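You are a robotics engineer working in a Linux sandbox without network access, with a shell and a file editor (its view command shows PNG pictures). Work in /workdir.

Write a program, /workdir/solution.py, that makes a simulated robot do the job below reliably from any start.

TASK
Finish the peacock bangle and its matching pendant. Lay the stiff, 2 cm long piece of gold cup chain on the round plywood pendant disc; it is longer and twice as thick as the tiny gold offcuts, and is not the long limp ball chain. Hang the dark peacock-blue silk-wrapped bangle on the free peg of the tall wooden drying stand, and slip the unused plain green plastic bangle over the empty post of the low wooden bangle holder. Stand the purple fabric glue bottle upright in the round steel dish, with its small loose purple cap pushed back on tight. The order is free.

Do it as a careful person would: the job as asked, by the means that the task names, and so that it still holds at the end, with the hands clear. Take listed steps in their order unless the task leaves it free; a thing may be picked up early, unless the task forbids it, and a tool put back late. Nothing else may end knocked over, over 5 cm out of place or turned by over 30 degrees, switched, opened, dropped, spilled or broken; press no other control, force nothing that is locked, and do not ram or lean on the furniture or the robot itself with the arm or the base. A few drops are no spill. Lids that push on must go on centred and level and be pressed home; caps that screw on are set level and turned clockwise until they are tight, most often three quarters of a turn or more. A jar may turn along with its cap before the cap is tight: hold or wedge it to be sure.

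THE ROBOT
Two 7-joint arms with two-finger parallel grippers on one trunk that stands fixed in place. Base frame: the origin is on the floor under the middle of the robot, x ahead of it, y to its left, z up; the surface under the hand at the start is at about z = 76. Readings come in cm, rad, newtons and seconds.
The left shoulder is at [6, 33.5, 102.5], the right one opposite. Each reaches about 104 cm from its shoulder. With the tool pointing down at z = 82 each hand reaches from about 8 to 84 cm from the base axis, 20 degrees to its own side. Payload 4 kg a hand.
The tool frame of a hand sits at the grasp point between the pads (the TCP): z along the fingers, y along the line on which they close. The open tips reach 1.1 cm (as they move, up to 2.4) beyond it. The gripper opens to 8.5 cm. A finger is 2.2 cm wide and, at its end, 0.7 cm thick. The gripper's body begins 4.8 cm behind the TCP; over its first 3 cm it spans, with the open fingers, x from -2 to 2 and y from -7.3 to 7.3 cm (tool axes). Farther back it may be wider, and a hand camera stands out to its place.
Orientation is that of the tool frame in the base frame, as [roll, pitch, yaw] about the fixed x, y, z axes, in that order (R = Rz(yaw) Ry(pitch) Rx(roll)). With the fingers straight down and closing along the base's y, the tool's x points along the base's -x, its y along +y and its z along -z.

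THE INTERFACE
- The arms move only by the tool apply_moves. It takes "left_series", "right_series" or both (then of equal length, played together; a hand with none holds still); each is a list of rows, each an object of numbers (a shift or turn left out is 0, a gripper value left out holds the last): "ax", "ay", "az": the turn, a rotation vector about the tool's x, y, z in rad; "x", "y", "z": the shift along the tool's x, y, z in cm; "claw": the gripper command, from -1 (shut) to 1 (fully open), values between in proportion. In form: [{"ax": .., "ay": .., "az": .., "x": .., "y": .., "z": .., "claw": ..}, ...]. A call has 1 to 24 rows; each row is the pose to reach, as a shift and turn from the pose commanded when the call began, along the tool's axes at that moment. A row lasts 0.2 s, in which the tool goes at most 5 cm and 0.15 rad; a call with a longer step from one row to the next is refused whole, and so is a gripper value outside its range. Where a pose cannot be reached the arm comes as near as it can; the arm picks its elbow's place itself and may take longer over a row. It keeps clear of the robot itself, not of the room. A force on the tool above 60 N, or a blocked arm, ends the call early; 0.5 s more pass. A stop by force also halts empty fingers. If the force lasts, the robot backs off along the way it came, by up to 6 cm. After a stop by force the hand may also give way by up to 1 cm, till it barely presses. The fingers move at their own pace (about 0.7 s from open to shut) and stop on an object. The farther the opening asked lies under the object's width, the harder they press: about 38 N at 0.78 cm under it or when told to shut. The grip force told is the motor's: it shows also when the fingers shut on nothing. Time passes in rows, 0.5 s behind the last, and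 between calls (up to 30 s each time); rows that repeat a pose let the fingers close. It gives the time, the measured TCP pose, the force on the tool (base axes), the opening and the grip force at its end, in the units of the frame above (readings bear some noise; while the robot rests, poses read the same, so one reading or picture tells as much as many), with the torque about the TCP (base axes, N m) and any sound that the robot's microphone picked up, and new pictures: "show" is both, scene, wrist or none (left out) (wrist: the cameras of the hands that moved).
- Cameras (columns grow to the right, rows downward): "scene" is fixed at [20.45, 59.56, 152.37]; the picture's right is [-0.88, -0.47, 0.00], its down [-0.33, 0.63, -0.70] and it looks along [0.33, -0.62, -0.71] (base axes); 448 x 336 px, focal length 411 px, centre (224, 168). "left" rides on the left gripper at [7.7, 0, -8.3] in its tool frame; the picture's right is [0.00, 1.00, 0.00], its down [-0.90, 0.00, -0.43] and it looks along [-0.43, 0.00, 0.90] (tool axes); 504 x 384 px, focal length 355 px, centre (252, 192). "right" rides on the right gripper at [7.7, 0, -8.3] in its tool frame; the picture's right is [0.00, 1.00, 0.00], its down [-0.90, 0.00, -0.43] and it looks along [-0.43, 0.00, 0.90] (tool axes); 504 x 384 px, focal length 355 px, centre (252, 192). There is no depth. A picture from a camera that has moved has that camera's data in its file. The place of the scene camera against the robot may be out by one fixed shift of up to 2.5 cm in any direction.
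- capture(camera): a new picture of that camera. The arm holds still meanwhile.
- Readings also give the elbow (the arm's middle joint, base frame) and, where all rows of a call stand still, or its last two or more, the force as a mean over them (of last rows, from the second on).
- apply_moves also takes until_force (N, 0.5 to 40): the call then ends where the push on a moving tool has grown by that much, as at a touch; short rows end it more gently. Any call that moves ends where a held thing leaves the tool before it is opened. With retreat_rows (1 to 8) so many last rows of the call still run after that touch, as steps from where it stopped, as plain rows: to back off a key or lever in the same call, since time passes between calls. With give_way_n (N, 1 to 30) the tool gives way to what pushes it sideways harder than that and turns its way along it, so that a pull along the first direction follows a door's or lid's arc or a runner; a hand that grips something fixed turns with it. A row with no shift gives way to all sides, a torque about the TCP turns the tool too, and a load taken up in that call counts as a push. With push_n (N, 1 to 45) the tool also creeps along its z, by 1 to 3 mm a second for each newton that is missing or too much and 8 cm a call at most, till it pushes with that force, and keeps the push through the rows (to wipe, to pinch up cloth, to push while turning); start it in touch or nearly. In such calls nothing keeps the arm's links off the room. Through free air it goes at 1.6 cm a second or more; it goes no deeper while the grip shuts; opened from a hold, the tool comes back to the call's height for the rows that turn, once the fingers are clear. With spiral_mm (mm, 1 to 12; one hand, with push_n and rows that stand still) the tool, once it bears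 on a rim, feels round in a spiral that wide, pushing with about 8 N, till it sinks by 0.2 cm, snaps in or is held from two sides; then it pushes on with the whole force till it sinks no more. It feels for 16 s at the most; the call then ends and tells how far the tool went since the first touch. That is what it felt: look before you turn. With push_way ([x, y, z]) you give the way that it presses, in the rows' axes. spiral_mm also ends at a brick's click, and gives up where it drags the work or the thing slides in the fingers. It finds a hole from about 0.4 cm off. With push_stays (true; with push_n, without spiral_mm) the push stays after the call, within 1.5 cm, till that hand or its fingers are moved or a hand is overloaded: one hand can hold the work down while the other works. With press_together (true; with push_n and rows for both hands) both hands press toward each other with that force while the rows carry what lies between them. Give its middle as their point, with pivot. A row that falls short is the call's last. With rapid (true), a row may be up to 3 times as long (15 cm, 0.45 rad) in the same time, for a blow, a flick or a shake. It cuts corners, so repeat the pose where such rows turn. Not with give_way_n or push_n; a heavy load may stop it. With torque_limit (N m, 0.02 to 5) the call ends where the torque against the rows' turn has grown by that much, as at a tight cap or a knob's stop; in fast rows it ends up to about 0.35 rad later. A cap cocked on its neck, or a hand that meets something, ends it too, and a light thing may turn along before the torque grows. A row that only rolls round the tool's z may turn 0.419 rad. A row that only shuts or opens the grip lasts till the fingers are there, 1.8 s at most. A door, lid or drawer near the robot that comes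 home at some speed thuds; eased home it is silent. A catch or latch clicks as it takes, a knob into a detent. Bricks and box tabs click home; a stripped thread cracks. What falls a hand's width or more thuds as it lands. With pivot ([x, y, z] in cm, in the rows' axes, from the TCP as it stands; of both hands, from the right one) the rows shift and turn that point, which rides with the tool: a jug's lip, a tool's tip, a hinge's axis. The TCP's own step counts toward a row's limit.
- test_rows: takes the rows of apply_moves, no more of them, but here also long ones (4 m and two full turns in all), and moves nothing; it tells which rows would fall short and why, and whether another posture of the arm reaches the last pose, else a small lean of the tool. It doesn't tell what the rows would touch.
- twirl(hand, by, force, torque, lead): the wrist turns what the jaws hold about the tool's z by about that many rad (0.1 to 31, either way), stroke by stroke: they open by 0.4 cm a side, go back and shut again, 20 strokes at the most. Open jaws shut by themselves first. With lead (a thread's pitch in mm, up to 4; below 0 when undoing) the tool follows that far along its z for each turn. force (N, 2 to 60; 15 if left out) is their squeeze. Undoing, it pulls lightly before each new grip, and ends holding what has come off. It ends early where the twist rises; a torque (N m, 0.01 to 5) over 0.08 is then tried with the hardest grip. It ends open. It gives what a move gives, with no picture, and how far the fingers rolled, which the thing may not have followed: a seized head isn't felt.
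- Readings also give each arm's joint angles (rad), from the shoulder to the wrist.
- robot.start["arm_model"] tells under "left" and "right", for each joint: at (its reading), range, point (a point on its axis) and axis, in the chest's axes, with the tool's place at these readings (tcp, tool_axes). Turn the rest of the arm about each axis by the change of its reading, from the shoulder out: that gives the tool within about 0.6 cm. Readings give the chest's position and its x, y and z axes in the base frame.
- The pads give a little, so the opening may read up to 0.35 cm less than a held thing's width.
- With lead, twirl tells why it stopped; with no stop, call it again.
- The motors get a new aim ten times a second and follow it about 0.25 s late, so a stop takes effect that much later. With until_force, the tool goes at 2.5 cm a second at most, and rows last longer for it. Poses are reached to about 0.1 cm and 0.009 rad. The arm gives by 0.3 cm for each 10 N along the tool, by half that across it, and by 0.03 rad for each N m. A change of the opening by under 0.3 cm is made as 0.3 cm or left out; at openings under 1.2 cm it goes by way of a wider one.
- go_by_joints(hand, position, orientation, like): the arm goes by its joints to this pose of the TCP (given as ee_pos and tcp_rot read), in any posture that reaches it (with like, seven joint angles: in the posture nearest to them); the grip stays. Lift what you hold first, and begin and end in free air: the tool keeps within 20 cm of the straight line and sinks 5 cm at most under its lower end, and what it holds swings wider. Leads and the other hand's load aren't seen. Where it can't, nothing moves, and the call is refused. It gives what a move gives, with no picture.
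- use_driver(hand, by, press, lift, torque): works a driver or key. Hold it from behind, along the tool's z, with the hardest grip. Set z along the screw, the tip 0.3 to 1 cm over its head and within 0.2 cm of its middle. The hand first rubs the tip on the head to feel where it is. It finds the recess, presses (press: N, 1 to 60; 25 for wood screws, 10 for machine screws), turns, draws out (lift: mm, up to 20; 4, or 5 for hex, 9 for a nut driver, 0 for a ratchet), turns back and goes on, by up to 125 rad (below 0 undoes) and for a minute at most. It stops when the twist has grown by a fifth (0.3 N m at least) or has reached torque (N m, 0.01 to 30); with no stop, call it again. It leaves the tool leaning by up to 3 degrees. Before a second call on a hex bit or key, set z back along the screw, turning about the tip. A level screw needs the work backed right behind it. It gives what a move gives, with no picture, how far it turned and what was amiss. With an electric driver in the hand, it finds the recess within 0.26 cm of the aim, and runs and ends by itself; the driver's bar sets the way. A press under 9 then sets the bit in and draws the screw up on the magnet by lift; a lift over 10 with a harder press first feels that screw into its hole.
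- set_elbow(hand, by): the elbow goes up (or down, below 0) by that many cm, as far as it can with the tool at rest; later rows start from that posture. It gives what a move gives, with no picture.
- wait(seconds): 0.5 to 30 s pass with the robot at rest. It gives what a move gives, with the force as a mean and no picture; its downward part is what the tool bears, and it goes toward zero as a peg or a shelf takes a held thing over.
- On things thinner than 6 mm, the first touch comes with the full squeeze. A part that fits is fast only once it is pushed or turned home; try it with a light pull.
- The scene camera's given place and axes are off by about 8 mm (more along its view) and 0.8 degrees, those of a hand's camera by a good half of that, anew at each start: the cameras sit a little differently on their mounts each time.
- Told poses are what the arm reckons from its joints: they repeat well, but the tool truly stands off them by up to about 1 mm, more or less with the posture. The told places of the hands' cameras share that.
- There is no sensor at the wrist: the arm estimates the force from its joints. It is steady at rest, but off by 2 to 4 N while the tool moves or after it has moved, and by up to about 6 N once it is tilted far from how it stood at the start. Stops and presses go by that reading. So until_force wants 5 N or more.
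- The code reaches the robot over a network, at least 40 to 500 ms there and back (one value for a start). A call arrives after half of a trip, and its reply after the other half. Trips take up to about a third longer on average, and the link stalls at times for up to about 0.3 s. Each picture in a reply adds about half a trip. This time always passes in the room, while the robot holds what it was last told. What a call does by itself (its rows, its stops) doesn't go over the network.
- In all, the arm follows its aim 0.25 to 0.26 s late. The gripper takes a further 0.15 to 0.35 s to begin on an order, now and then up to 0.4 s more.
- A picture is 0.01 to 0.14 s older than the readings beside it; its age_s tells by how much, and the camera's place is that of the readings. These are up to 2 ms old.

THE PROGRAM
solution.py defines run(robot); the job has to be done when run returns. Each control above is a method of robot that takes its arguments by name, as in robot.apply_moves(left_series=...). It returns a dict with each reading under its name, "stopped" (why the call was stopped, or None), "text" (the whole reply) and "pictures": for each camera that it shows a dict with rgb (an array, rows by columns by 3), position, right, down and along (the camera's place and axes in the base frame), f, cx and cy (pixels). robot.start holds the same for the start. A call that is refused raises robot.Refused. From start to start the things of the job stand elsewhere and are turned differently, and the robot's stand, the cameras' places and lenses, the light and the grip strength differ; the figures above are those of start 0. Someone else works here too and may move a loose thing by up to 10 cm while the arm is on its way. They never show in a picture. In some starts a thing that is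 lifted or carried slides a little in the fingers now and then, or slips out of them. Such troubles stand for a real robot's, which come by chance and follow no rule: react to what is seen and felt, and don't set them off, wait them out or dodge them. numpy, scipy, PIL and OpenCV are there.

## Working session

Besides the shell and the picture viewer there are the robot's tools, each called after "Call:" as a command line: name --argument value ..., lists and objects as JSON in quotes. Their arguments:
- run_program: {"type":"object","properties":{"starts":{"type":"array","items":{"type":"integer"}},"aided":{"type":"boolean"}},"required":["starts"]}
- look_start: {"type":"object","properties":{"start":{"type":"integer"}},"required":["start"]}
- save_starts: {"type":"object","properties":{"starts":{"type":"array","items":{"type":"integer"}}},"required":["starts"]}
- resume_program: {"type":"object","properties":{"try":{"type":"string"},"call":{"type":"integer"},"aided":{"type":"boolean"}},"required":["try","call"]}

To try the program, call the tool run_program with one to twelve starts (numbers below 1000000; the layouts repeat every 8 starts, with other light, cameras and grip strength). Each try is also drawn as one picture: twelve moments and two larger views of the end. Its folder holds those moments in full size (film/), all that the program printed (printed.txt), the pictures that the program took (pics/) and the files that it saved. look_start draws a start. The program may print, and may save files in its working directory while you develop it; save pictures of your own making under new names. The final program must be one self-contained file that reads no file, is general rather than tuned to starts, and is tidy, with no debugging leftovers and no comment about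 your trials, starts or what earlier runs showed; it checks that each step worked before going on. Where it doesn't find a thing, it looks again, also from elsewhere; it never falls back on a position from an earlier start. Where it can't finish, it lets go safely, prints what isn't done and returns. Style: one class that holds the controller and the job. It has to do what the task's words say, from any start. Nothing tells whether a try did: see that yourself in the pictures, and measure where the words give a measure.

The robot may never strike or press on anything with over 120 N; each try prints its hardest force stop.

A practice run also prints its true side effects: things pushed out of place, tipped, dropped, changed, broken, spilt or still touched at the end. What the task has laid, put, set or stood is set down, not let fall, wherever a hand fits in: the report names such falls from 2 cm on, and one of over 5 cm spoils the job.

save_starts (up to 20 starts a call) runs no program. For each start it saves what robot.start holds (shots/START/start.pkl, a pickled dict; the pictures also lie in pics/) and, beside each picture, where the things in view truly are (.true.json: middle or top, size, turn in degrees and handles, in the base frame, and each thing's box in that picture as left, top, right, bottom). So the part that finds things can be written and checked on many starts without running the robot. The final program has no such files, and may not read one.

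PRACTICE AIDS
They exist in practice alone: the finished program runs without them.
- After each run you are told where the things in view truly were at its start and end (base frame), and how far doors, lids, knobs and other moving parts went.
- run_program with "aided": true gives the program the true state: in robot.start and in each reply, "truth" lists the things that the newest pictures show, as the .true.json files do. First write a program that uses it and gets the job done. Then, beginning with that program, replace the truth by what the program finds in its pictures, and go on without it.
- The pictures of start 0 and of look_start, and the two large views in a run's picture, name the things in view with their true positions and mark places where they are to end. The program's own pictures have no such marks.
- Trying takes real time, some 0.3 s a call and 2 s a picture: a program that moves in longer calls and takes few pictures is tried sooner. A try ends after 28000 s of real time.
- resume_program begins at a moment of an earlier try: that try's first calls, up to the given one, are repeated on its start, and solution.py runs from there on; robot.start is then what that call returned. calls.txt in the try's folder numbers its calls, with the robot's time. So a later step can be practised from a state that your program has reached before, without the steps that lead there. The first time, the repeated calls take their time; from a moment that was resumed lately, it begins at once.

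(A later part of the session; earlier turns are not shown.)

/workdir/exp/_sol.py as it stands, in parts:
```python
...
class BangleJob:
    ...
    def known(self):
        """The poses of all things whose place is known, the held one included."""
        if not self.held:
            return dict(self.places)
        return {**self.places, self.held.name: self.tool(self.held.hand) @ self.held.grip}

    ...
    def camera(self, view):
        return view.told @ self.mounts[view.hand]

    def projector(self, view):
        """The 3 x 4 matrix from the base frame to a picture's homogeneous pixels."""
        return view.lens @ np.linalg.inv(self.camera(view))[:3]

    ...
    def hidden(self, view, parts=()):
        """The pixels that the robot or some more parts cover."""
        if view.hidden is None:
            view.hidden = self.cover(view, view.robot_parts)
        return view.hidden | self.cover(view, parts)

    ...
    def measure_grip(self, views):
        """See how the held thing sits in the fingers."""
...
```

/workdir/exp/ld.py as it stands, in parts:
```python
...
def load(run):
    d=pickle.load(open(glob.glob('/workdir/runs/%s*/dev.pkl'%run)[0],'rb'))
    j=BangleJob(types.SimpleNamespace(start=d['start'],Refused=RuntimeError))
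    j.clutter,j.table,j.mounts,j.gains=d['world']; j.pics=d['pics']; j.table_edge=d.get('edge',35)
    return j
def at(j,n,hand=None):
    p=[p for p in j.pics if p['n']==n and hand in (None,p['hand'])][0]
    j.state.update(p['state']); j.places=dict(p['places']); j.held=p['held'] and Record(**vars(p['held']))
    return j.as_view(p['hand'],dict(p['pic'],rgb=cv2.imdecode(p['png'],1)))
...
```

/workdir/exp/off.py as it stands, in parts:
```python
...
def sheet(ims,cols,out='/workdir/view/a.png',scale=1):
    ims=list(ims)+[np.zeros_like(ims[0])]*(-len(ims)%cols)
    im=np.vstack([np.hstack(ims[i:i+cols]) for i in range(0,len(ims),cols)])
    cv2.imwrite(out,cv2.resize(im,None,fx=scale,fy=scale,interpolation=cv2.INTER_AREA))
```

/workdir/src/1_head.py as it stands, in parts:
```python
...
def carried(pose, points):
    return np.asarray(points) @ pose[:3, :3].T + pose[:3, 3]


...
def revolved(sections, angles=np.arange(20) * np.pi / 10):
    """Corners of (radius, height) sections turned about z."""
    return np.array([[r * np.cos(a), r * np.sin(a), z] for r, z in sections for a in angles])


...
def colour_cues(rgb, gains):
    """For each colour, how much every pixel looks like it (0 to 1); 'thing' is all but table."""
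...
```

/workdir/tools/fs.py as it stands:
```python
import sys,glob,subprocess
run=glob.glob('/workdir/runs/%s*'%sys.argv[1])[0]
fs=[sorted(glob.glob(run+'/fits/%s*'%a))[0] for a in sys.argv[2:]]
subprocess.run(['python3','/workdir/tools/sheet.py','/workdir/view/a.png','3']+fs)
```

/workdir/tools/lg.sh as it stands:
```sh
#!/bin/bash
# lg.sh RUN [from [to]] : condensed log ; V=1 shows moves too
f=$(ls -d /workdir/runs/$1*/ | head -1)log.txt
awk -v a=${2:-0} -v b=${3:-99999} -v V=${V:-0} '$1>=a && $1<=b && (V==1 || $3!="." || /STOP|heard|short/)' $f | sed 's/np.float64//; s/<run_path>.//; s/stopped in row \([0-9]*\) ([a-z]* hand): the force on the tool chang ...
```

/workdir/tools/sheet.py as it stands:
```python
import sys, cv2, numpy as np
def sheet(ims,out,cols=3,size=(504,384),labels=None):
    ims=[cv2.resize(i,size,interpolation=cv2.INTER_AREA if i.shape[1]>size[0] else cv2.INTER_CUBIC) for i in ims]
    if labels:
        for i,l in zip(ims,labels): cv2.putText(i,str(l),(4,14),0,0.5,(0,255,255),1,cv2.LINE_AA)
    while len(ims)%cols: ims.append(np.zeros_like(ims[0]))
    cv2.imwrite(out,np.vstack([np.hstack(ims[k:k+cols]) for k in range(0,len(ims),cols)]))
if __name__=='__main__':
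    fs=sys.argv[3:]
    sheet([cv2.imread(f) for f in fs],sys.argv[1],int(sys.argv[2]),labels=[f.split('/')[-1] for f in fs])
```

```bash
cd /workdir && ls runs/052_start60 runs/052_start60/fits | head -80; W=190 tools/lg.sh 052_start60
```

```text
runs/052_start60:
calls.txt
dev.pkl
film
film.png
fits
log.txt
pics
printed.txt
solution.py

runs/052_start60/fits:
075_bottle_r.jpg
078_bottle_r.jpg
092_bottle_r.jpg
092_cap_r.jpg
092_chain_r.jpg
092_disc_r.jpg
092_dish_r.jpg
092_green_r.jpg
092_holder_r.jpg
092_peacock_r.jpg
092_stand_r.jpg
096_bottle_r.jpg
096_cap_r.jpg
096_chain_r.jpg
096_disc_r.jpg
096_dish_r.jpg
096_green_r.jpg
096_holder_r.jpg
096_peacock_r.jpg
096_stand_r.jpg
099_bottle_r.jpg
099_cap_r.jpg
099_chain_r.jpg
099_disc_r.jpg
099_dish_r.jpg
099_green_r.jpg
099_holder_r.jpg
099_peacock_r.jpg
099_stand_r.jpg
107_cap_l.jpg
110_cap_l.jpg
121_bottle_l.jpg
121_cap_l.jpg
122_bottle_r.jpg
122_cap_r.jpg
126_bottle_l.jpg
127_bottle_r.jpg
138_cap_l.jpg
139_cap_r.jpg
154_bottle_l.jpg
157_bottle_l.jpg
169_bottle_l.jpg
169_dish_l.jpg
170_bottle_r.jpg
170_dish_r.jpg
174_bottle_l.jpg
174_dish_l.jpg
175_bottle_r.jpg
175_dish_r.jpg
179_bottle_l.jpg
180_bottle_r.jpg
193_green_r.jpg
196_green_r.jpg
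203_green_r.jpg
208_green_r.jpg
208_holder_r.jpg
212_green_r.jpg
212_holder_r.jpg
216_green_r.jpg
224_peacock_l.jpg
227_peacock_l.jpg
241_peacock_l.jpg
241_stand_l.jpg
242_peacock_r.jpg
242_stand_r.jpg
246_peacock_l.jpg
246_stand_l.jpg
247_peacock_r.jpg
 0 0 == survey 
 69 98 CAL table 75.97
 69 98 FIT bottle [63.2 0.38 77.87] ax [-1. -0.07 0.] d [0. 0. 0.] 0deg m0.95 v0.88 c0.06
 69 98 FIT cap [47. 1.06 77.47] ax [0. 0. 1.] d [0. 0. 0.] 0deg m0.86 v1.00 c0.00
 69 98 FIT green [68.5 -5.38 76.57] ax [0. 0. 1.] d [0. 0. 0.] 0deg m0.93 v1.00 c0.02
 69 98 FIT peacock [70.06 14.28 76.57] ax [0. 0. 1.] d [0. 0. 0.] 0deg m0.82 v1.00 c0.09
 69 98 FIT stand [45.84 -25.09 84.72] ax [1. -0. 0.] d [0. 0. 0.] 0deg m0.94 v0.71 c0.04
 69 98 FIT holder [47.04 30.97 80.52] ax [1. 0. 0.] d [0. 0. 0.] 0deg m0.95 v0.87 c0.02
 69 98 FIT dish [81.28 -12.54 78.02] ax [0. 0. 1.] d [0. 0. 0.] 0deg m0.95 v0.99 c0.03
 69 98 FIT disc [42.24 8.96 76.12] ax [0. 0. 1.] d [0. 0. 0.] 0deg m0.97 v0.82 c0.00
 69 98 FIT chain [66.38 5.77 76.14] ax [-0.64 -0.77 0.] d [0. 0. 0.] 0deg m0.83 v1.00 c0.01
 69 98 PLAN bottle ('right', (1.0))
 69 98 == pick bottle
 75 126 FIT bottle [63.2 0.27 77.87] ax [-1. -0.06 0.] d [-0. -0.11 0.] 0deg m0.96 v0.97 c0.02
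 78 131 FIT bottle [63.12 0.29 77.87] ax [-1. -0.06 0.] d [-0.08 0.02 0.] 0deg m0.97 v0.78 c0.02
 80 134 == lift 
 81 136 == set_aside 
 85 155 . r 15 {'until_force': 5} [55.15 -3.12 83.75] hd-44 t57f w3.85 g42.5 F [0 0 0] q [1.1 1. 0.1 1.4 1. 1.2 0.8] e124 STOP r13 touch
 85 155 == release 
 87 158 == look_round 
 99 180 FIT cap [46.97 0.95 77.47] ax [0. 0. 1.] d [-0.03 -0.11 0.] 0deg m0.80 v1.00 c0.00
 99 180 FIT green [68.55 -5.38 76.57] ax [0. 0. 1.] d [0.06 0. 0.] 0deg m0.93 v1.00 c0.00
 99 180 FIT peacock [70.15 14.32 76.57] ax [0. 0. 1.] d [0.08 0.05 0.] 0deg m0.78 v0.70 c0.04
 99 180 FIT stand [45.89 -25.13 84.72] ax [1. -0. 0.] d [0.04 -0.03 0.] 0deg m0.98 v0.39 c0.02
 99 180 FIT holder [47.04 30.97 80.52] ax [1. 0. 0.] d [0. 0. 0.] 0deg m0.00 v0.00 c0.00
 99 180 FIT dish [81.08 -12.63 78.02] ax [0. 0. 1.] d [-0.2 -0.09 0.] 0deg m0.91 v0.46 c0.04
 99 180 FIT disc [42.25 8.87 76.12] ax [0. 0. 1.] d [0. -0.09 0.] 0deg m0.97 v1.00 c0.00
 99 180 FIT chain [66.37 5.71 76.14] ax [-0.66 -0.75 0.] d [-0.01 -0.05 0.] 0deg m0.55 v1.00 c0.12
 99 180 FIT bottle [56.05 -3.97 83.27] ax [0. 0. 1.] d [0. 0. 0.] 0deg m0.95 v0.98 c0.00
 99 180 PLAN cap ('left', (0.6))
 99 180 == pick cap
107 202 FIT cap [46.94 1.14 77.47] ax [0. 0. 1.] d [-0.03 0.19 0.] 0deg m0.94 v1.00 c0.03
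110 207 FIT cap [46.92 1.14 77.47] ax [0. 0. 1.] d [-0.01 0. 0.] 0deg m0.96 v0.87 c0.08
112 210 == lift 
113 212 == put cap
122 238 FIT cap slid [56.08 -4. 93.78] ax [-0. 0. 1.] d [0.08 -0. 0.03] 0deg m0.89 v0.47 c0.00
122 238 FIT cap turned [56.05 -3.98 93.81] ax [-0.04 0.03 1.] d [0.08 -0.01 -0.01] 3deg m0.92 v0.45 c0.00
122 238 FIT bottle [56.06 -4.01 83.27] ax [0. 0. 1.] d [0.01 -0.05 0.] 0deg m0.93 v0.75 c0.00
123 240 == bring_in cap
125 244 . l 12 {'until_force': 5} [54.81 -3.28 91.39] hd-30 t55 w1.08 g42.9 F [0 0 2] q [1.3 0.7 0.8 2.2 -2.7 0.6 2.3] e134 STOP r7 touch
127 244 FIT bottle [56.12 -3.98 83.27] ax [0. 0. 1.] d [0.06 0.03 0.] 0deg m0.93 v0.62 c0.00
127 244 == press_cap 
131 250 . l 3 [54.85 -3.33 91.26] hd-30 t55 w1.08 g42.8 F [-2 3 10] q [1.3 0.7 0.8 2.2 -2.8 0.6 2.3] e134 heard: snap
134 254 == release 
139 259 FIT cap [56.09 -3.89 89.57] ax [0. 0. 1.] d [0.04 0.11 0.] 0deg m0.60 v0.57 c0.01
139 259 PLAN bottle ('left', (0.3))
139 259 == pick bottle
145 279 set_elbow l 0 [49.64 48.1 112.05] hd6 t23 w2.48 g0.0 F [-1 0 1] q [1.5 -0.3 1.6 1.7 -2.9 -1.1 3.] e143 
147 283 set_elbow l 0 [50.06 59.97 112.02] hd30 t20 w2.48 g0.0 F [2 2 2] q [1.9 -0.3 2.3 1.4 -2.9 -1.2 3.] e143 
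148 294 go_by_joints l 0 [50.02 59.97 111.98] hd30 t20 w2.48 g0.1 F [1 -1 1] q [-0.5 0.2 0.1 1.4 -0. 1.1 0.1] e143 
154 306 FIT bottle [55.97 -3.88 83.27] ax [0. 0. 1.] d [-0.15 0.1 0.] 0deg m0.94 v0.97 c0.01
157 311 FIT bottle [56.04 -3.9 83.27] ax [0. 0. 1.] d [0.07 -0.03 0.] 0deg m0.85 v0.97 c0.04
159 314 == lift 
160 316 == put bottle
161 318 set_elbow l 0 [54.76 -3.57 87.] hd-15 t57 w3.85 g42.9 F [0 1 1] q [-2.1 -0.7 -2.9 2.1 -0.7 -0.6 0.1] e133 
170 337 FIT bottle slid [81.36 -12.65 88.11] ax [0. -0.01 1.] d [-0.06 -0. 0.15] 0deg m0.92 v0.79 c0.26
170 337 FIT bottle turned [81.37 -12.67 88.13] ax [-0.01 -0. 1.] d [-0.03 0. 0.16] 1deg m0.93 v0.79 c0.29
170 337 FIT dish [81.41 -12.46 78.02] ax [0. 0. 1.] d [0.13 0.08 0.] 0deg m0.88 v0.43 c0.03
171 339 == bring_in bottle
173 345 . l 13 {'until_force': 5} [80.27 -11.79 84.74] hd-30 t58 w3.85 g42.8 F [1 2 2] q [-2.5 -1.1 -2.9 1.2 0.6 -0.2 -0.7] e122 STOP r12 touch
175 345 FIT dish [81.42 -12.47 78.02] ax [0. 0. 1.] d [0.01 -0.01 0.] 0deg m0.84 v0.27 c0.04
175 345 FIT bottle slid [81.43 -12.44 83.85] ax [-0.01 0. 1.] d [0.01 -0.01 -0.06] 0deg m0.91 v0.47 c0.20
175 345 FIT bottle turned [81.49 -12.48 83.84] ax [-0.01 0. 1.] d [0.04 -0. 0.] 0deg m0.91 v0.47 c0.20
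175 345 == release 
180 350 FIT bottle [81.53 -12.47 83.97] ax [-0. 0. 1.] d [0.03 -0.01 0.] 0deg m0.94 v0.56 c0.18
180 350 FIT bottle [81.59 -12.42 83.86] ax [-0. -0.01 1.] d [0.1 0.04 -0.11] 1deg m0.94 v0.57 c0.19
180 350 PLAN green ('right', (0.9))
180 350 == pick green
187 376 set_elbow l 0 [50.07 60.03 111.94] hd30 t20 w6.05 g0.2 F [2 2 0] q [-3. -0.4 -2. 1.4 2.6 -1.3 -2.7] e141 left hand out of reach, approached as far as the arm can: row 1
188 388 go_by_joints l 0 [49.97 60.05 112.] hd30 t20 w6.05 g0.1 F [2 0 -1] q [-0.6 0.2 -0. 1.4 -0. 1.1 0.] e143 
193 397 FIT green [68.55 -5.42 76.57] ax [0. 0. 1.] d [-0. -0.04 0.] 0deg m0.95 v1.00 c0.00
196 402 FIT green [68.45 -5.4 76.57] ax [0. 0. 1.] d [-0.1 0.02 0.] 0deg m0.91 v0.97 c0.01
198 406 == lift 
198 406 == shed_threads 
203 417 FIT green slid [68.47 -5.42 79.53] ax [0. 0. 1.] d [0. -0.02 0.05] 0deg m0.89 v0.95 c0.00
203 417 FIT green turned [68.41 -5.41 79.62] ax [-0.06 0.02 1.] d [0. -0.02 -0.06] 4deg m0.88 v0.93 c0.00
203 417 == put green
208 436 FIT green slid [42.42 30.86 88.03] ax [-0.1 -0.18 0.98] d [0.08 0.01 -0.16] 0deg m0.77 v0.92 c0.01
208 436 FIT green turned [42.35 30.75 88.15] ax [-0.16 -0.28 0.95] d [0.08 0. -0.34] 6deg m0.79 v0.89 c0.01
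208 436 FIT holder [46.77 30.86 80.52] ax [1. 0.01 0.] d [-0.27 -0.12 0.] 0deg m0.97 v0.67 c0.02
209 438 == bring_in green
212 445 FIT holder [46.86 30.75 80.52] ax [1. -0.01 0.] d [0.09 -0.11 0.] 0deg m0.99 v0.44 c0.00
212 445 FIT green slid [42.13 30.8 78.18] ax [-0.1 -0.18 0.98] d [-0.11 0. -0.06] 0deg m0.80 v0.73 c0.00
212 445 FIT green turned [42.11 30.76 78.21] ax [-0.13 -0.23 0.97] d [-0.12 0.01 -0.12] 3deg m0.79 v0.73 c0.00
212 445 == release 
216 450 FIT green [42.2 31.02 77.97] ax [0. 0. 1.] d [0.08 0.22 0.] 0deg m0.78 v0.84 c0.00
216 450 PLAN peacock ('left', (0.8))
216 450 == pick peacock
224 472 FIT peacock [69.97 14.3 76.57] ax [0. 0. 1.] d [-0.17 -0.02 0.] 0deg m0.82 v1.00 c0.07
227 477 FIT peacock [69.94 14.32 76.57] ax [0. 0. 1.] d [-0.03 0.02 0.] 0deg m0.69 v0.66 c0.05
229 481 == lift 
230 482 == put peacock
242 520 FIT peacock slid [37.27 -30.74 91.78] ax [-1. -0. -0.] d [0.2 -0.01 0.04] 0deg m0.67 v0.55 c0.34
242 520 FIT peacock turned [37.39 -30.69 91.77] ax [-1. 0.05 -0.] d [0.1 -0.01 0.12] 3deg m0.70 v0.56 c0.34
242 520 FIT stand [46.07 -24.75 84.72] ax [1. -0.03 0.] d [0.22 0.35 0.] 0deg m0.65 v0.42 c0.11
243 522 == bring_in peacock
247 528 FIT stand [46.1 -24.54 84.72] ax [1. -0.02 0.] d [0.03 0.21 0.] 0deg m0.86 v0.83 c0.07
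247 528 FIT peacock slid [44.46 -30.21 90.57] ax [-1. 0.03 0.] d [-0.06 0.02 0.03] 0deg m0.67 v0.45 c0.29
247 528 FIT peacock turned [44.43 -30.22 90.58] ax [-1. 0.03 0.] d [-0.04 0.01 0.] 0deg m0.67 v0.44 c0.28
247 528 == release 
252 534 FIT peacock [44.31 -30.19 89.77] ax [-1. -0.03 0.] d [-0.15 0.03 0.] 3deg m0.67 v0.61 c0.46
252 534 PLAN chain ('left', (0.3))
252 534 == pick chain
260 560 set_elbow l 0 [64.94 4.24 99.54] hd-33 t4 w1.61 g0.0 F [-1 0 -2] q [0.6 0.9 0.5 0.7 -0.4 1.5 -1.] e129 
263 563 FIT chain [66.32 5.59 76.14] ax [-0.63 -0.77 0.] d [-0.04 -0.13 0.] 0deg m0.92 v1.00 c0.00
266 568 FIT chain [66.3 5.55 76.14] ax [-0.64 -0.77 0.] d [-0.02 -0.03 0.] 0deg m0.79 v1.00 c0.04
268 571 . l 8 {'until_force': 5} [66.27 5.5 78.42] hd12 t0 w1.61 g0.3 F [2 0 2] q [0.6 1.1 0.5 0.9 -0.5 1.2 -1.1] e121 STOP r4 touch
269 572 == lift 
270 573 == put chain
274 583 FIT disc [42.13 8.92 76.12] ax [0. 0. 1.] d [-0.12 0.05 0.] 0deg m0.95 v0.77 c0.01
275 584 == bring_in chain
277 588 . l 12 {'until_force': 5} [42.1 8.95 78.72] hd112 t0 w0.35 g38.7 F [1 2 2] q [0.7 0.7 0.1 1.9 -0.2 0.6 0.1] e136 STOP r7 touch
278 588 FIT disc [42.15 8.9 76.12] ax [0. 0. 1.] d [0.02 -0.02 0.] 0deg m0.89 v0.53 c0.06
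278 588 == release 
282 594 FIT chain [42.11 8.79 76.44] ax [-0.86 0.5 -0.] d [-0.04 -0.14 0.] 0deg m0.90 v1.00 c0.00
282 594 == inspect peacock
282 594 == look_round 
290 608 FIT peacock [44.36 -30.39 89.77] ax [-1. -0.02 0.] d [0.04 -0.2 0.] 1deg m0.65 v0.76 c0.10
290 608 == inspect bottle
290 608 == look_round 
295 615 FIT bottle [81.53 -12.43 83.97] ax [0. 0. 1.] d [0.01 0.03 0.] 0deg m0.96 v0.48 c0.00
295 615 FIT cap [81.61 -12.42 90.27] ax [0. 0. 1.] d [0.09 0.04 0.] 0deg m0.84 v0.55 c0.01
298 622 END cpu 103
```

```bash
cd /workdir && python3 tools/fs.py 052_start60 193_green 196_green 203_green 208_green 212_green 216_green && echo ok; V=1 W=170 tools/lg.sh 052_start60 188 208
```

```text
ok
188 388 go_by_joints l 0 [49.97 60.05 112.] hd30 t20 w6.05 g0.1 F [2 0 -1] q [-0.6 0.2 -0. 1.4 -0. 1.1 0.] e143 
189 389 . r 1 [50.03 -59.92 112.01] hd-31 t20 w8.50 g0.0 F [1 0 0] q [0. 0.3 0.8 1.4 -0.3 1.2 0.2] e143 
191 394 . r 23 [63.24 -3.93 111.99] hd-15 t35 w8.50 g0.0 F [0 -2 -1] q [1. 0.5 0.5 1.1 0.2 1.1 -0.9] e139 
192 397 . r 10 [63.3 -4.01 85.56] hd-15 t35 w8.50 g0.0 F [0 1 -2] q [1. 0.8 0.5 1.6 0.3 0.5 -1.2] e131 
193 397 FIT green [68.55 -5.42 76.57] ax [0. 0. 1.] d [-0. -0.04 0.] 0deg m0.95 v1.00 c0.00
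194 399 . r 4 [65.62 -4.57 82.24] hd-15 t35 w8.50 g0.1 F [1 -1 -2] q [0.9 0.9 0.5 1.5 0.2 0.4 -1.2] e128 
195 402 . r 13 {'until_force': 10} [68.36 -5.41 78.07] hd-15 t35 w8.50 g0.1 F [0 0 0] q [0.9 1. 0.5 1.5 0.2 0.4 -1.2] e125 
196 402 FIT green [68.45 -5.4 76.57] ax [0. 0. 1.] d [-0.1 0.02 0.] 0deg m0.91 v0.97 c0.01
197 404 . r 3 [68.29 -5.33 78.1] hd-15 t35 w8.50 g0.0 F [1 0 0] q [0.9 1. 0.5 1.5 0.2 0.4 -1.2] e125 
198 406 . r 6 [68.26 -5.35 78.13] hd-15 t35 w6.83 g40.5 F [0 0 0] q [0.9 1. 0.5 1.5 0.2 0.4 -1.2] e125 
198 406 == lift 
198 406 == shed_threads 
199 410 . r 13 [66.61 -4.91 81.93] hd-15 t84 w6.83 g40.6 F [-1 0 -1] q [1.6 1.8 1.4 1.7 -0.1 0.1 -1.8] e90 
201 415 . r 13 [68.27 -5.35 80.11] hd-15 t36 w6.83 g40.4 F [0 0 0] q [0.9 1. 0.5 1.5 0.2 0.4 -1.1] e126 
202 417 . r 3 [68.25 -5.38 81.13] hd-15 t35 w6.83 g40.4 F [2 0 0] q [0.9 0.9 0.5 1.5 0.2 0.4 -1.1] e127 
203 417 FIT green slid [68.47 -5.42 79.53] ax [0. 0. 1.] d [0. -0.02 0.05] 0deg m0.89 v0.95 c0.00
203 417 FIT green turned [68.41 -5.41 79.62] ax [-0.06 0.02 1.] d [0. -0.02 -0.06] 4deg m0.88 v0.93 c0.00
203 417 == put green
205 430 . r 21 [50.84 9.38 81.46] hd29 t33 w6.83 g40.3 F [0 1 0] q [1. 0.7 0.3 1.8 0.3 0. -0.8] e133 
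206 435 . r 21 [41.79 27.46 89.54] hd58 t45 w6.83 g40.4 F [2 0 -1] q [1.1 0.7 0.1 1.7 0.6 -0.1 -0.7] e135 
207 436 . r 4 [42.18 30.42 89.37] hd60 t47 w6.83 g40.8 F [0 -1 -3] q [1.1 0.7 0.1 1.6 0.6 -0.1 -0.7] e133 
208 436 FIT green slid [42.42 30.86 88.03] ax [-0.1 -0.18 0.98] d [0.08 0.01 -0.16] 0deg m0.77 v0.92 c0.01
208 436 FIT green turned [42.35 30.75 88.15] ax [-0.16 -0.28 0.95] d [0.08 0. -0.34] 6deg m0.79 v0.89 c0.01
208 436 FIT holder [46.77 30.86 80.52] ax [1. 0.01 0.] d [-0.27 -0.12 0.] 0deg m0.97 v0.67 c0.02
```

View /workdir/view/a.png

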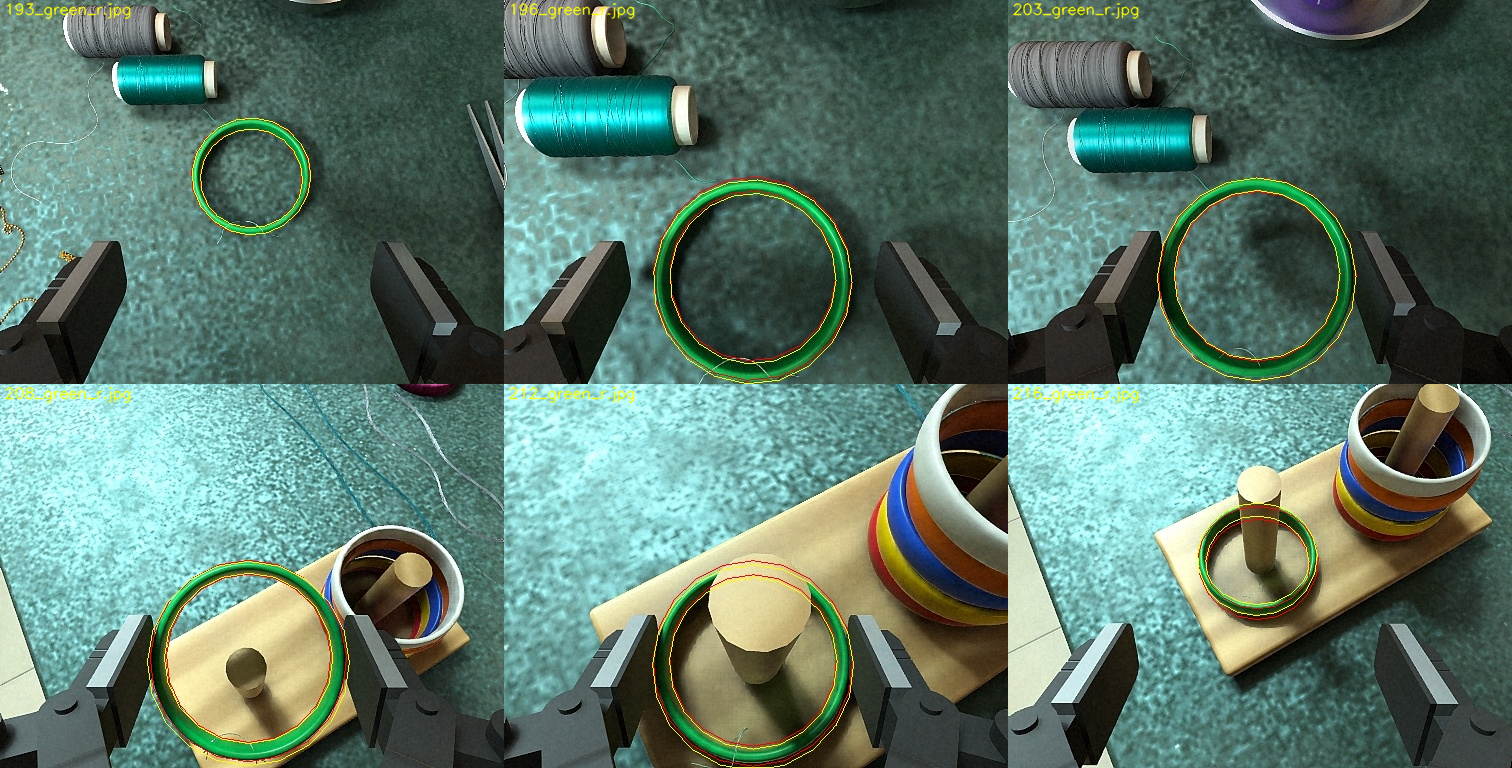

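```bash
cd /workdir/exp && cat ld.py && cat > z1.py <<'E'
from ld import *
import cv2
j=load('052_start60')
ims=[]
for n in (193,196,203,208,212,216):
    v=at(j,n,'right')
    im=v.rgb[...,::-1]
    y0={193:180,196:284,203:284,208:284,212:284,216:160}[n]
    c=im[y0:y0+100,170:330]
    ims.append(cv2.resize(c,None,fx=4,fy=4,interpolation=cv2.INTER_CUBIC))
cv2.imwrite('../view/a.png',np.vstack([np.hstack(ims[i:i+2]) for i in (0,2,4)]))
E
python3 z1.py && echo ok
```

```text
from off import *
def load(run):
    d=pickle.load(open(glob.glob('/workdir/runs/%s*/dev.pkl'%run)[0],'rb'))
    j=BangleJob(types.SimpleNamespace(start=d['start'],Refused=RuntimeError))
    j.clutter,j.table,j.mounts,j.gains=d['world']; j.pics=d['pics']; j.table_edge=d.get('edge',35)
    return j
def at(j,n,hand=None):
    p=[p for p in j.pics if p['n']==n and hand in (None,p['hand'])][0]
    j.state.update(p['state']); j.places=dict(p['places']); j.held=p['held'] and Record(**vars(p['held']))
    return j.as_view(p['hand'],dict(p['pic'],rgb=cv2.imdecode(p['png'],1)))
def crop(j,v,pt,half,size=500):
    s=carried(j.projector(v),np.array([pt]))[0]; c=s[:2]/s[2]; k=size/2/(half*v.lens[0,0]/s[2])
    return cv2.warpAffine(v.rgb[...,::-1],np.array([[k,0,size/2-k*c[0]],[0,k,size/2-k*c[1]]]),(size,size),flags=cv2.INTER_CUBIC)
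ok
```

View /workdir/view/a.png

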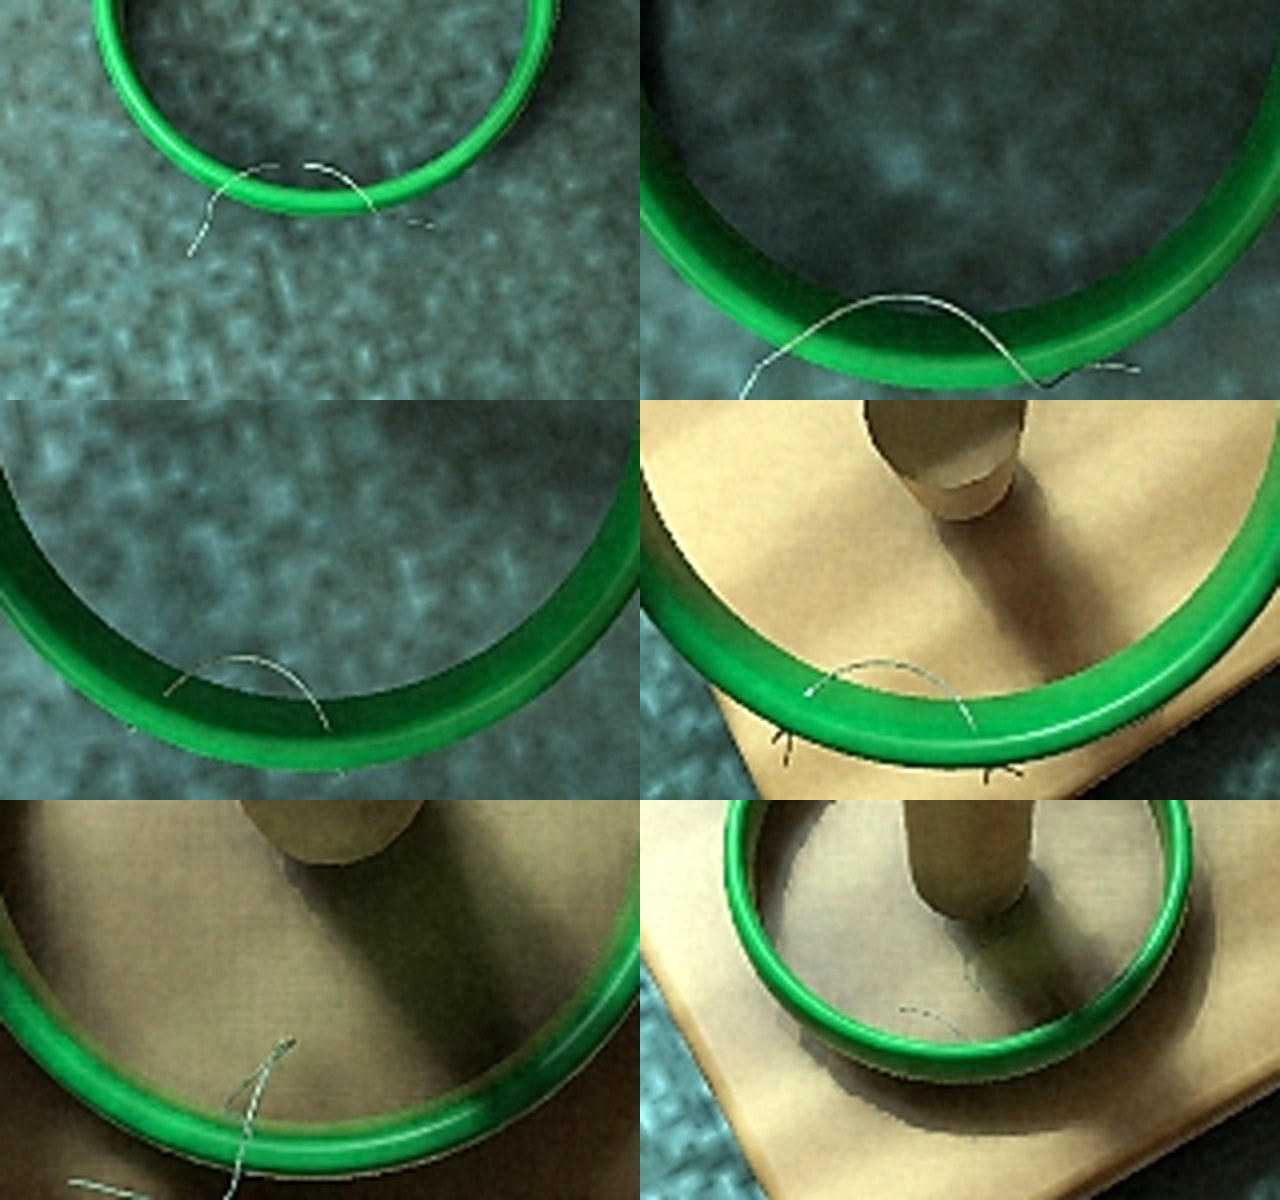

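```bash
cd /workdir/exp && cat off.py; cat > z2.py <<'E'
from ld import *
import cv2,re,os,pickle
out=[]
for d in sorted(glob.glob('/workdir/runs/*_start*/')):
    run=os.path.basename(d[:-1])
    if int(run[:3])<20 or not os.path.exists(d+'dev.pkl') or not os.path.exists(d+'log.txt'): continue
    L=open(d+'log.txt').read().split('\n')
    ns=[]
    for i,l in enumerate(L):
        if '== lift' in l:
            for k in range(i+1,min(i+12,len(L))):
                if '== put' in L[k] or 'SETBACK' in L[k] or '== set_aside' in L[k]: break
                if 'FIT green slid' in L[k]:
                    ns.append((int(L[k].split()[0]), any('thread hangs' in x for x in L[k:k+10]))); break
    if not ns: continue
    try: j=load(run)
    except Exception as e: print(run,e); continue
    for n,flag in ns:
        try: v=at(j,n)
        except Exception as e: print(run,n,'x'); continue
        j.measure_grip([v]); P=j.known()['green']
        out.append(dict(run=run,n=n,flag=flag,rgb=v.rgb,proj=j.projector(v),P=P,hid=j.hidden(v),eye=j.camera(v)[:3,3]))
pickle.dump(out,open('inhand.pkl','wb')); print(len(out))
E
time python3 z2.py
```

```text
"""offline harness: build a BangleJob from a logged run"""
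import sys,pickle,time,glob,numpy as np,cv2,types
np.set_printoptions(precision=2,suppress=True,linewidth=170)
import os
src=''.join(open(f).read() for f in sorted(glob.glob('/workdir/src/[0-9]*.py')))
if open('/workdir/exp/_sol.py').read()!=src: open('/workdir/exp/_sol.py','w').write(src)
sys.path.insert(0,'/workdir/exp')
from _sol import *
import _sol as S
def job_from(path):
    L=pickle.load(open(path,'rb')); j=BangleJob(types.SimpleNamespace(start=L['start']))
    V=[j.as_view(h,L['start']['pictures'][h]) for h in HANDS]
    return j,V+more(j,path)
def more(j,path):
    V=[]
    for d in pickle.load(open(path,'rb'))['log']:
        if d['cam']=='scene' or d['tag']: continue
        j.state.update({k:v for k,v in d.items() if k not in('pic','cam','tag')}); V.append(j.as_view(d['cam'],d['pic'])); V[-1].state=dict(j.state)
    return V
def overlay(j,v,parts,im=None,col=(0,255,255)):
    im=v.rgb[...,::-1].copy() if im is None else im
    m=j.cover(v,parts).astype(np.uint8); cs,_=cv2.findContours(m,cv2.RETR_LIST,cv2.CHAIN_APPROX_NONE); cv2.drawContours(im,cs,-1,col,1); return im
def sheet(ims,cols,out='/workdir/view/a.png',scale=1):
    ims=list(ims)+[np.zeros_like(ims[0])]*(-len(ims)%cols)
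    im=np.vstack([np.hstack(ims[i:i+cols]) for i in range(0,len(ims),cols)])
    cv2.imwrite(out,cv2.resize(im,None,fx=scale,fy=scale,interpolation=cv2.INTER_AREA))
52
real	0m11.374s
user	0m8.579s
sys	0m1.423s
```

```bash
cd /workdir/exp && cat > z3.py <<'E'
from off import *
D=pickle.load(open('inhand.pkl','rb'))
A=np.arange(240)*np.pi/120
def line(d,r,h):
    P=d['P']; top=carried(P,revolved([(r,h*np.sign(P[2,2]))],A))
    seen=carried(d['proj'],top); px=(seen[:,1::-1]/seen[:,2:]).T
    im=cv2.GaussianBlur(d['rgb'],(0,0),0.6)+10.0
    pale=map_coordinates(np.log(im[...,0]/im[...,1]),px,order=1)
    hid=map_coordinates(d['hid'],px,order=0,cval=1)
    s=(pale-median_filter(pale,21,mode='wrap'))*(~hid.astype(bool))
    return s
ims=[]
for d in D:
    print(d['run'],d['n'],'FLAG' if d['flag'] else '    ',' '.join('%.2f'%line(d,3.18,h).max() for h in (0.55,0.4,0.2,0,-0.2,-0.35)))
    P=d['P']; s=carried(d['proj'],P[:3,3][None])[0]; c=s[:2]/s[2]; k=105/(4*355/s[2])
    im=cv2.warpAffine(d['rgb'][...,::-1],np.array([[k,0,105-k*c[0]],[0,k,105-k*c[1]]]),(210,210),flags=cv2.INTER_CUBIC)
    cv2.putText(im,d['run'][1:3]+'/'+d['run'][9:]+' %d'%d['n'],(60,110),0,0.45,(0,255,255)); ims.append(im)
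sheet(ims,9)
E
python3 z3.py
```

```text
021_start24 167      0.17 0.16 0.20 0.21 0.32 0.33
021_start25 165      0.18 0.18 0.20 0.46 0.65 0.57
021_start26 169      0.23 0.20 0.17 0.23 0.37 0.44
021_start27 214      0.27 0.27 0.24 0.34 0.29 0.36
021_start28 170      0.15 0.11 0.18 0.33 0.32 0.23
021_start29 168      0.18 0.16 0.24 0.35 0.25 0.23
021_start30 168      0.09 0.14 0.17 0.24 0.30 0.39
021_start31 169      0.14 0.19 0.22 0.25 0.35 0.37
030_start32 168      0.14 0.21 0.16 0.22 0.22 0.22
030_start33 169      0.32 0.25 0.18 0.19 0.17 0.13
030_start34 168      0.19 0.20 0.17 0.25 0.54 0.66
030_start35 165      0.23 0.16 0.34 0.56 0.72 0.71
030_start36 171      0.20 0.16 0.14 0.12 0.25 0.37
030_start37 168      0.16 0.13 0.16 0.24 0.31 0.24
030_start38 166      0.21 0.20 0.22 0.25 0.26 0.34
030_start39 170      0.21 0.23 0.25 0.29 0.30 0.42
036_start40 169      0.30 0.26 0.14 0.32 0.24 0.31
036_start41 173      0.18 0.19 0.20 0.18 0.18 0.20
036_start42 216      0.29 0.29 0.27 0.27 0.23 0.44
036_start42 318      0.13 0.19 0.29 0.23 0.26 0.29
036_start43 169      0.18 0.24 0.23 0.27 0.52 0.76
036_start44 171 FLAG 0.13 0.15 0.46 0.78 0.85 0.73
036_start44 198      0.18 0.17 0.14 0.19 0.32 0.30
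036_start45 200      0.14 0.20 0.24 0.29 0.33 0.35
036_start46 234      0.16 0.19 0.19 0.15 0.16 0.23
036_start47 169      0.22 0.32 0.34 0.21 0.22 0.32
037_start40 185      0.26 0.19 0.17 0.19 0.24 0.32
037_start43 168      0.18 0.22 0.17 0.25 0.24 0.30
038_start40 169      0.34 0.17 0.16 0.31 0.17 0.15
038_start43 172      0.14 0.15 0.18 0.22 0.59 0.77
042_start41 209      0.18 0.17 0.16 0.15 0.25 0.46
042_start42 210      0.17 0.15 0.19 0.22 0.45 0.61
042_start45 177      0.17 0.16 0.18 0.26 0.20 0.31
042_start48 206      0.12 0.24 0.29 0.30 0.22 0.40
042_start48 244      0.24 0.18 0.18 0.18 0.22 0.18
042_start49 384      0.18 0.20 0.19 0.18 0.50 0.59
042_start50 201      0.14 0.16 0.27 0.23 0.15 0.18
042_start51 172      0.32 0.16 0.14 0.22 0.28 0.36
042_start52 172      0.27 0.16 0.15 0.19 0.26 0.26
043_start49 207      0.19 0.23 0.15 0.14 0.28 0.24
043_start50 231      0.12 0.11 0.13 0.17 0.15 0.27
043_start52 203      0.24 0.18 0.25 0.26 0.59 0.77
043_start53 200      0.11 0.17 0.14 0.14 0.44 0.71
052_start54 202      0.25 0.16 0.21 0.20 0.18 0.23
052_start55 209      0.14 0.20 0.27 0.24 0.28 0.25
052_start56 219      0.21 0.24 0.33 0.22 0.24 0.30
052_start57 198      0.25 0.30 0.28 0.17 0.16 0.13
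052_start58 206      0.27 0.30 0.21 0.23 0.21 0.21
052_start59 287 FLAG 0.39 0.85 1.53 1.75 1.38 1.15
052_start59 316      0.14 0.17 0.17 0.28 0.23 0.26
052_start60 203      0.17 0.27 0.22 0.28 1.11 0.88
052_start61 348      0.34 0.22 0.19 0.24 0.32 0.35
```

View /workdir/view/a.png

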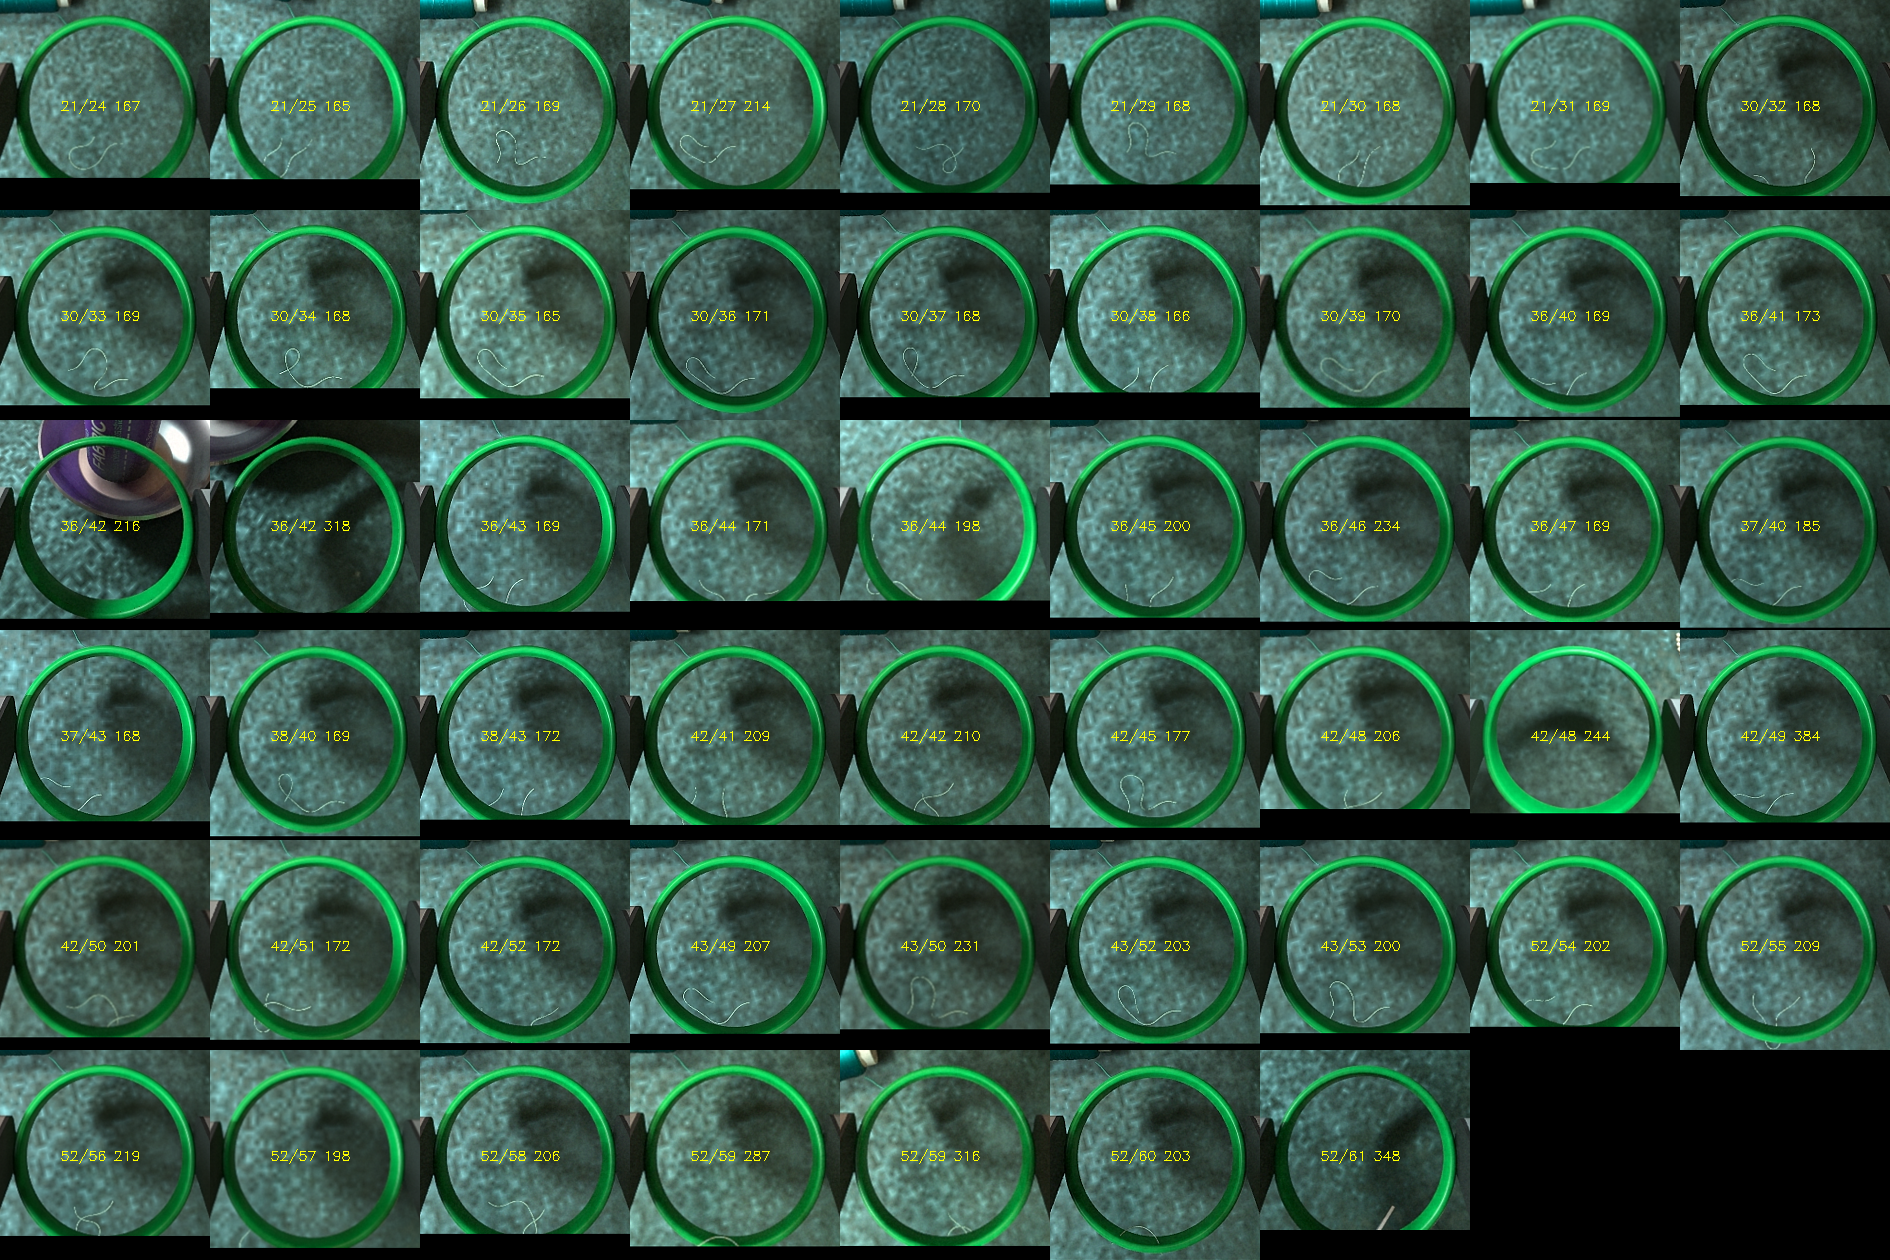

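```bash
cd /workdir/exp && cat > z4.py <<'E'
from off import *
D=pickle.load(open('inhand.pkl','rb'))
A=np.arange(240)*np.pi/120
def line(d,r,h,wall):
    P=d['P']; top=carried(P,revolved([(r,h*np.sign(P[2,2]))],A))
    seen=carried(d['proj'],top); px=(seen[:,1::-1]/seen[:,2:]).T
    im=cv2.GaussianBlur(d['rgb'],(0,0),0.6)+10.0
    pale=map_coordinates(np.log(im[...,0]/im[...,1]),px,order=1)
    ok=map_coordinates(wall,px,order=0,cval=0)
    return (pale-median_filter(pale,21,mode='wrap'))*ok
from ld import load
G={}
for d in D:
    if d['run'] not in G: G[d['run']]=pickle.load(open('/workdir/runs/%s/dev.pkl'%d['run'],'rb'))['world'][3]
    g=G[d['run']]['right']
    cue=colour_cues(d['rgb'],g)['green']
    res=[]
    for it in (1,2,3):
        wall=binary_erosion(cv2.morphologyEx(cue,cv2.MORPH_CLOSE,np.ones((5,5)))>0.5,iterations=it)&~d['hid']
        res.append(max(line(d,3.18,h,wall).max() for h in (0.55,0.4,0.2,0,-0.2,-0.35)))
    print(d['run'],d['n'],'FLAG' if d['flag'] else '    ',np.round(res,2)) if max(res)>0.4 else None
E
python3 z4.py
```

```text
021_start25 165      [0.65 0.65 0.65]
021_start26 169      [0.44 0.44 0.44]
030_start34 168      [0.66 0.66 0.66]
030_start35 165      [0.72 0.72 0.72]
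030_start39 170      [0.42 0.42 0.42]
036_start42 216      [0.44 0.44 0.44]
036_start43 169      [0.76 0.76 0.76]
036_start44 171 FLAG [0.85 0.85 0.85]
038_start43 172      [0.77 0.77 0.77]
042_start41 209      [0.46 0.46 0.46]
042_start42 210      [0.61 0.61 0.61]
042_start48 206      [0.4 0.4 0.4]
042_start49 384      [0.59 0.59 0.59]
043_start52 203      [0.77 0.77 0.77]
043_start53 200      [0.71 0.71 0.71]
052_start59 287 FLAG [1.75 1.68 1.68]
052_start60 203      [1.11 1.11 1.11]
```

```bash
cd /workdir/exp && cat > z5.py <<'E'
from off import *
D=pickle.load(open('inhand.pkl','rb'))
A=np.arange(240)*np.pi/120
def line(d,r,h):
    P=d['P']; top=carried(P,revolved([(r,h*np.sign(P[2,2]))],A))
    seen=carried(d['proj'],top); px=(seen[:,1::-1]/seen[:,2:]).T
    im=cv2.GaussianBlur(d['rgb'],(0,0),0.6)+10.0
    pale=map_coordinates(np.log(im[...,0]/im[...,1]),px,order=1)
    hid=map_coordinates(d['hid'],px,order=0,cval=1)
    return (pale-median_filter(pale,21,mode='wrap'))*(~hid.astype(bool)),px
ims=[]
for d in D:
    s,px=max((line(d,3.18,h) for h in (0.55,0.4,0.2,0,-0.2,-0.35)),key=lambda a:a[0].max())
    if s.max()<0.55: continue
    c=px[::-1,s.argmax()]; k=4
    im=cv2.warpAffine(d['rgb'][...,::-1],np.array([[k,0,200-k*c[0]],[0,k,130-k*c[1]]]),(400,260),flags=cv2.INTER_CUBIC)
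    cv2.circle(im,(200,130),14,(0,0,255),1)
    cv2.putText(im,d['run']+' %d %.2f'%(d['n'],s.max()),(10,20),0,0.5,(0,255,255)); ims.append(im)
sheet(ims,4)
E
python3 z5.py
```

```text
(no output)
```

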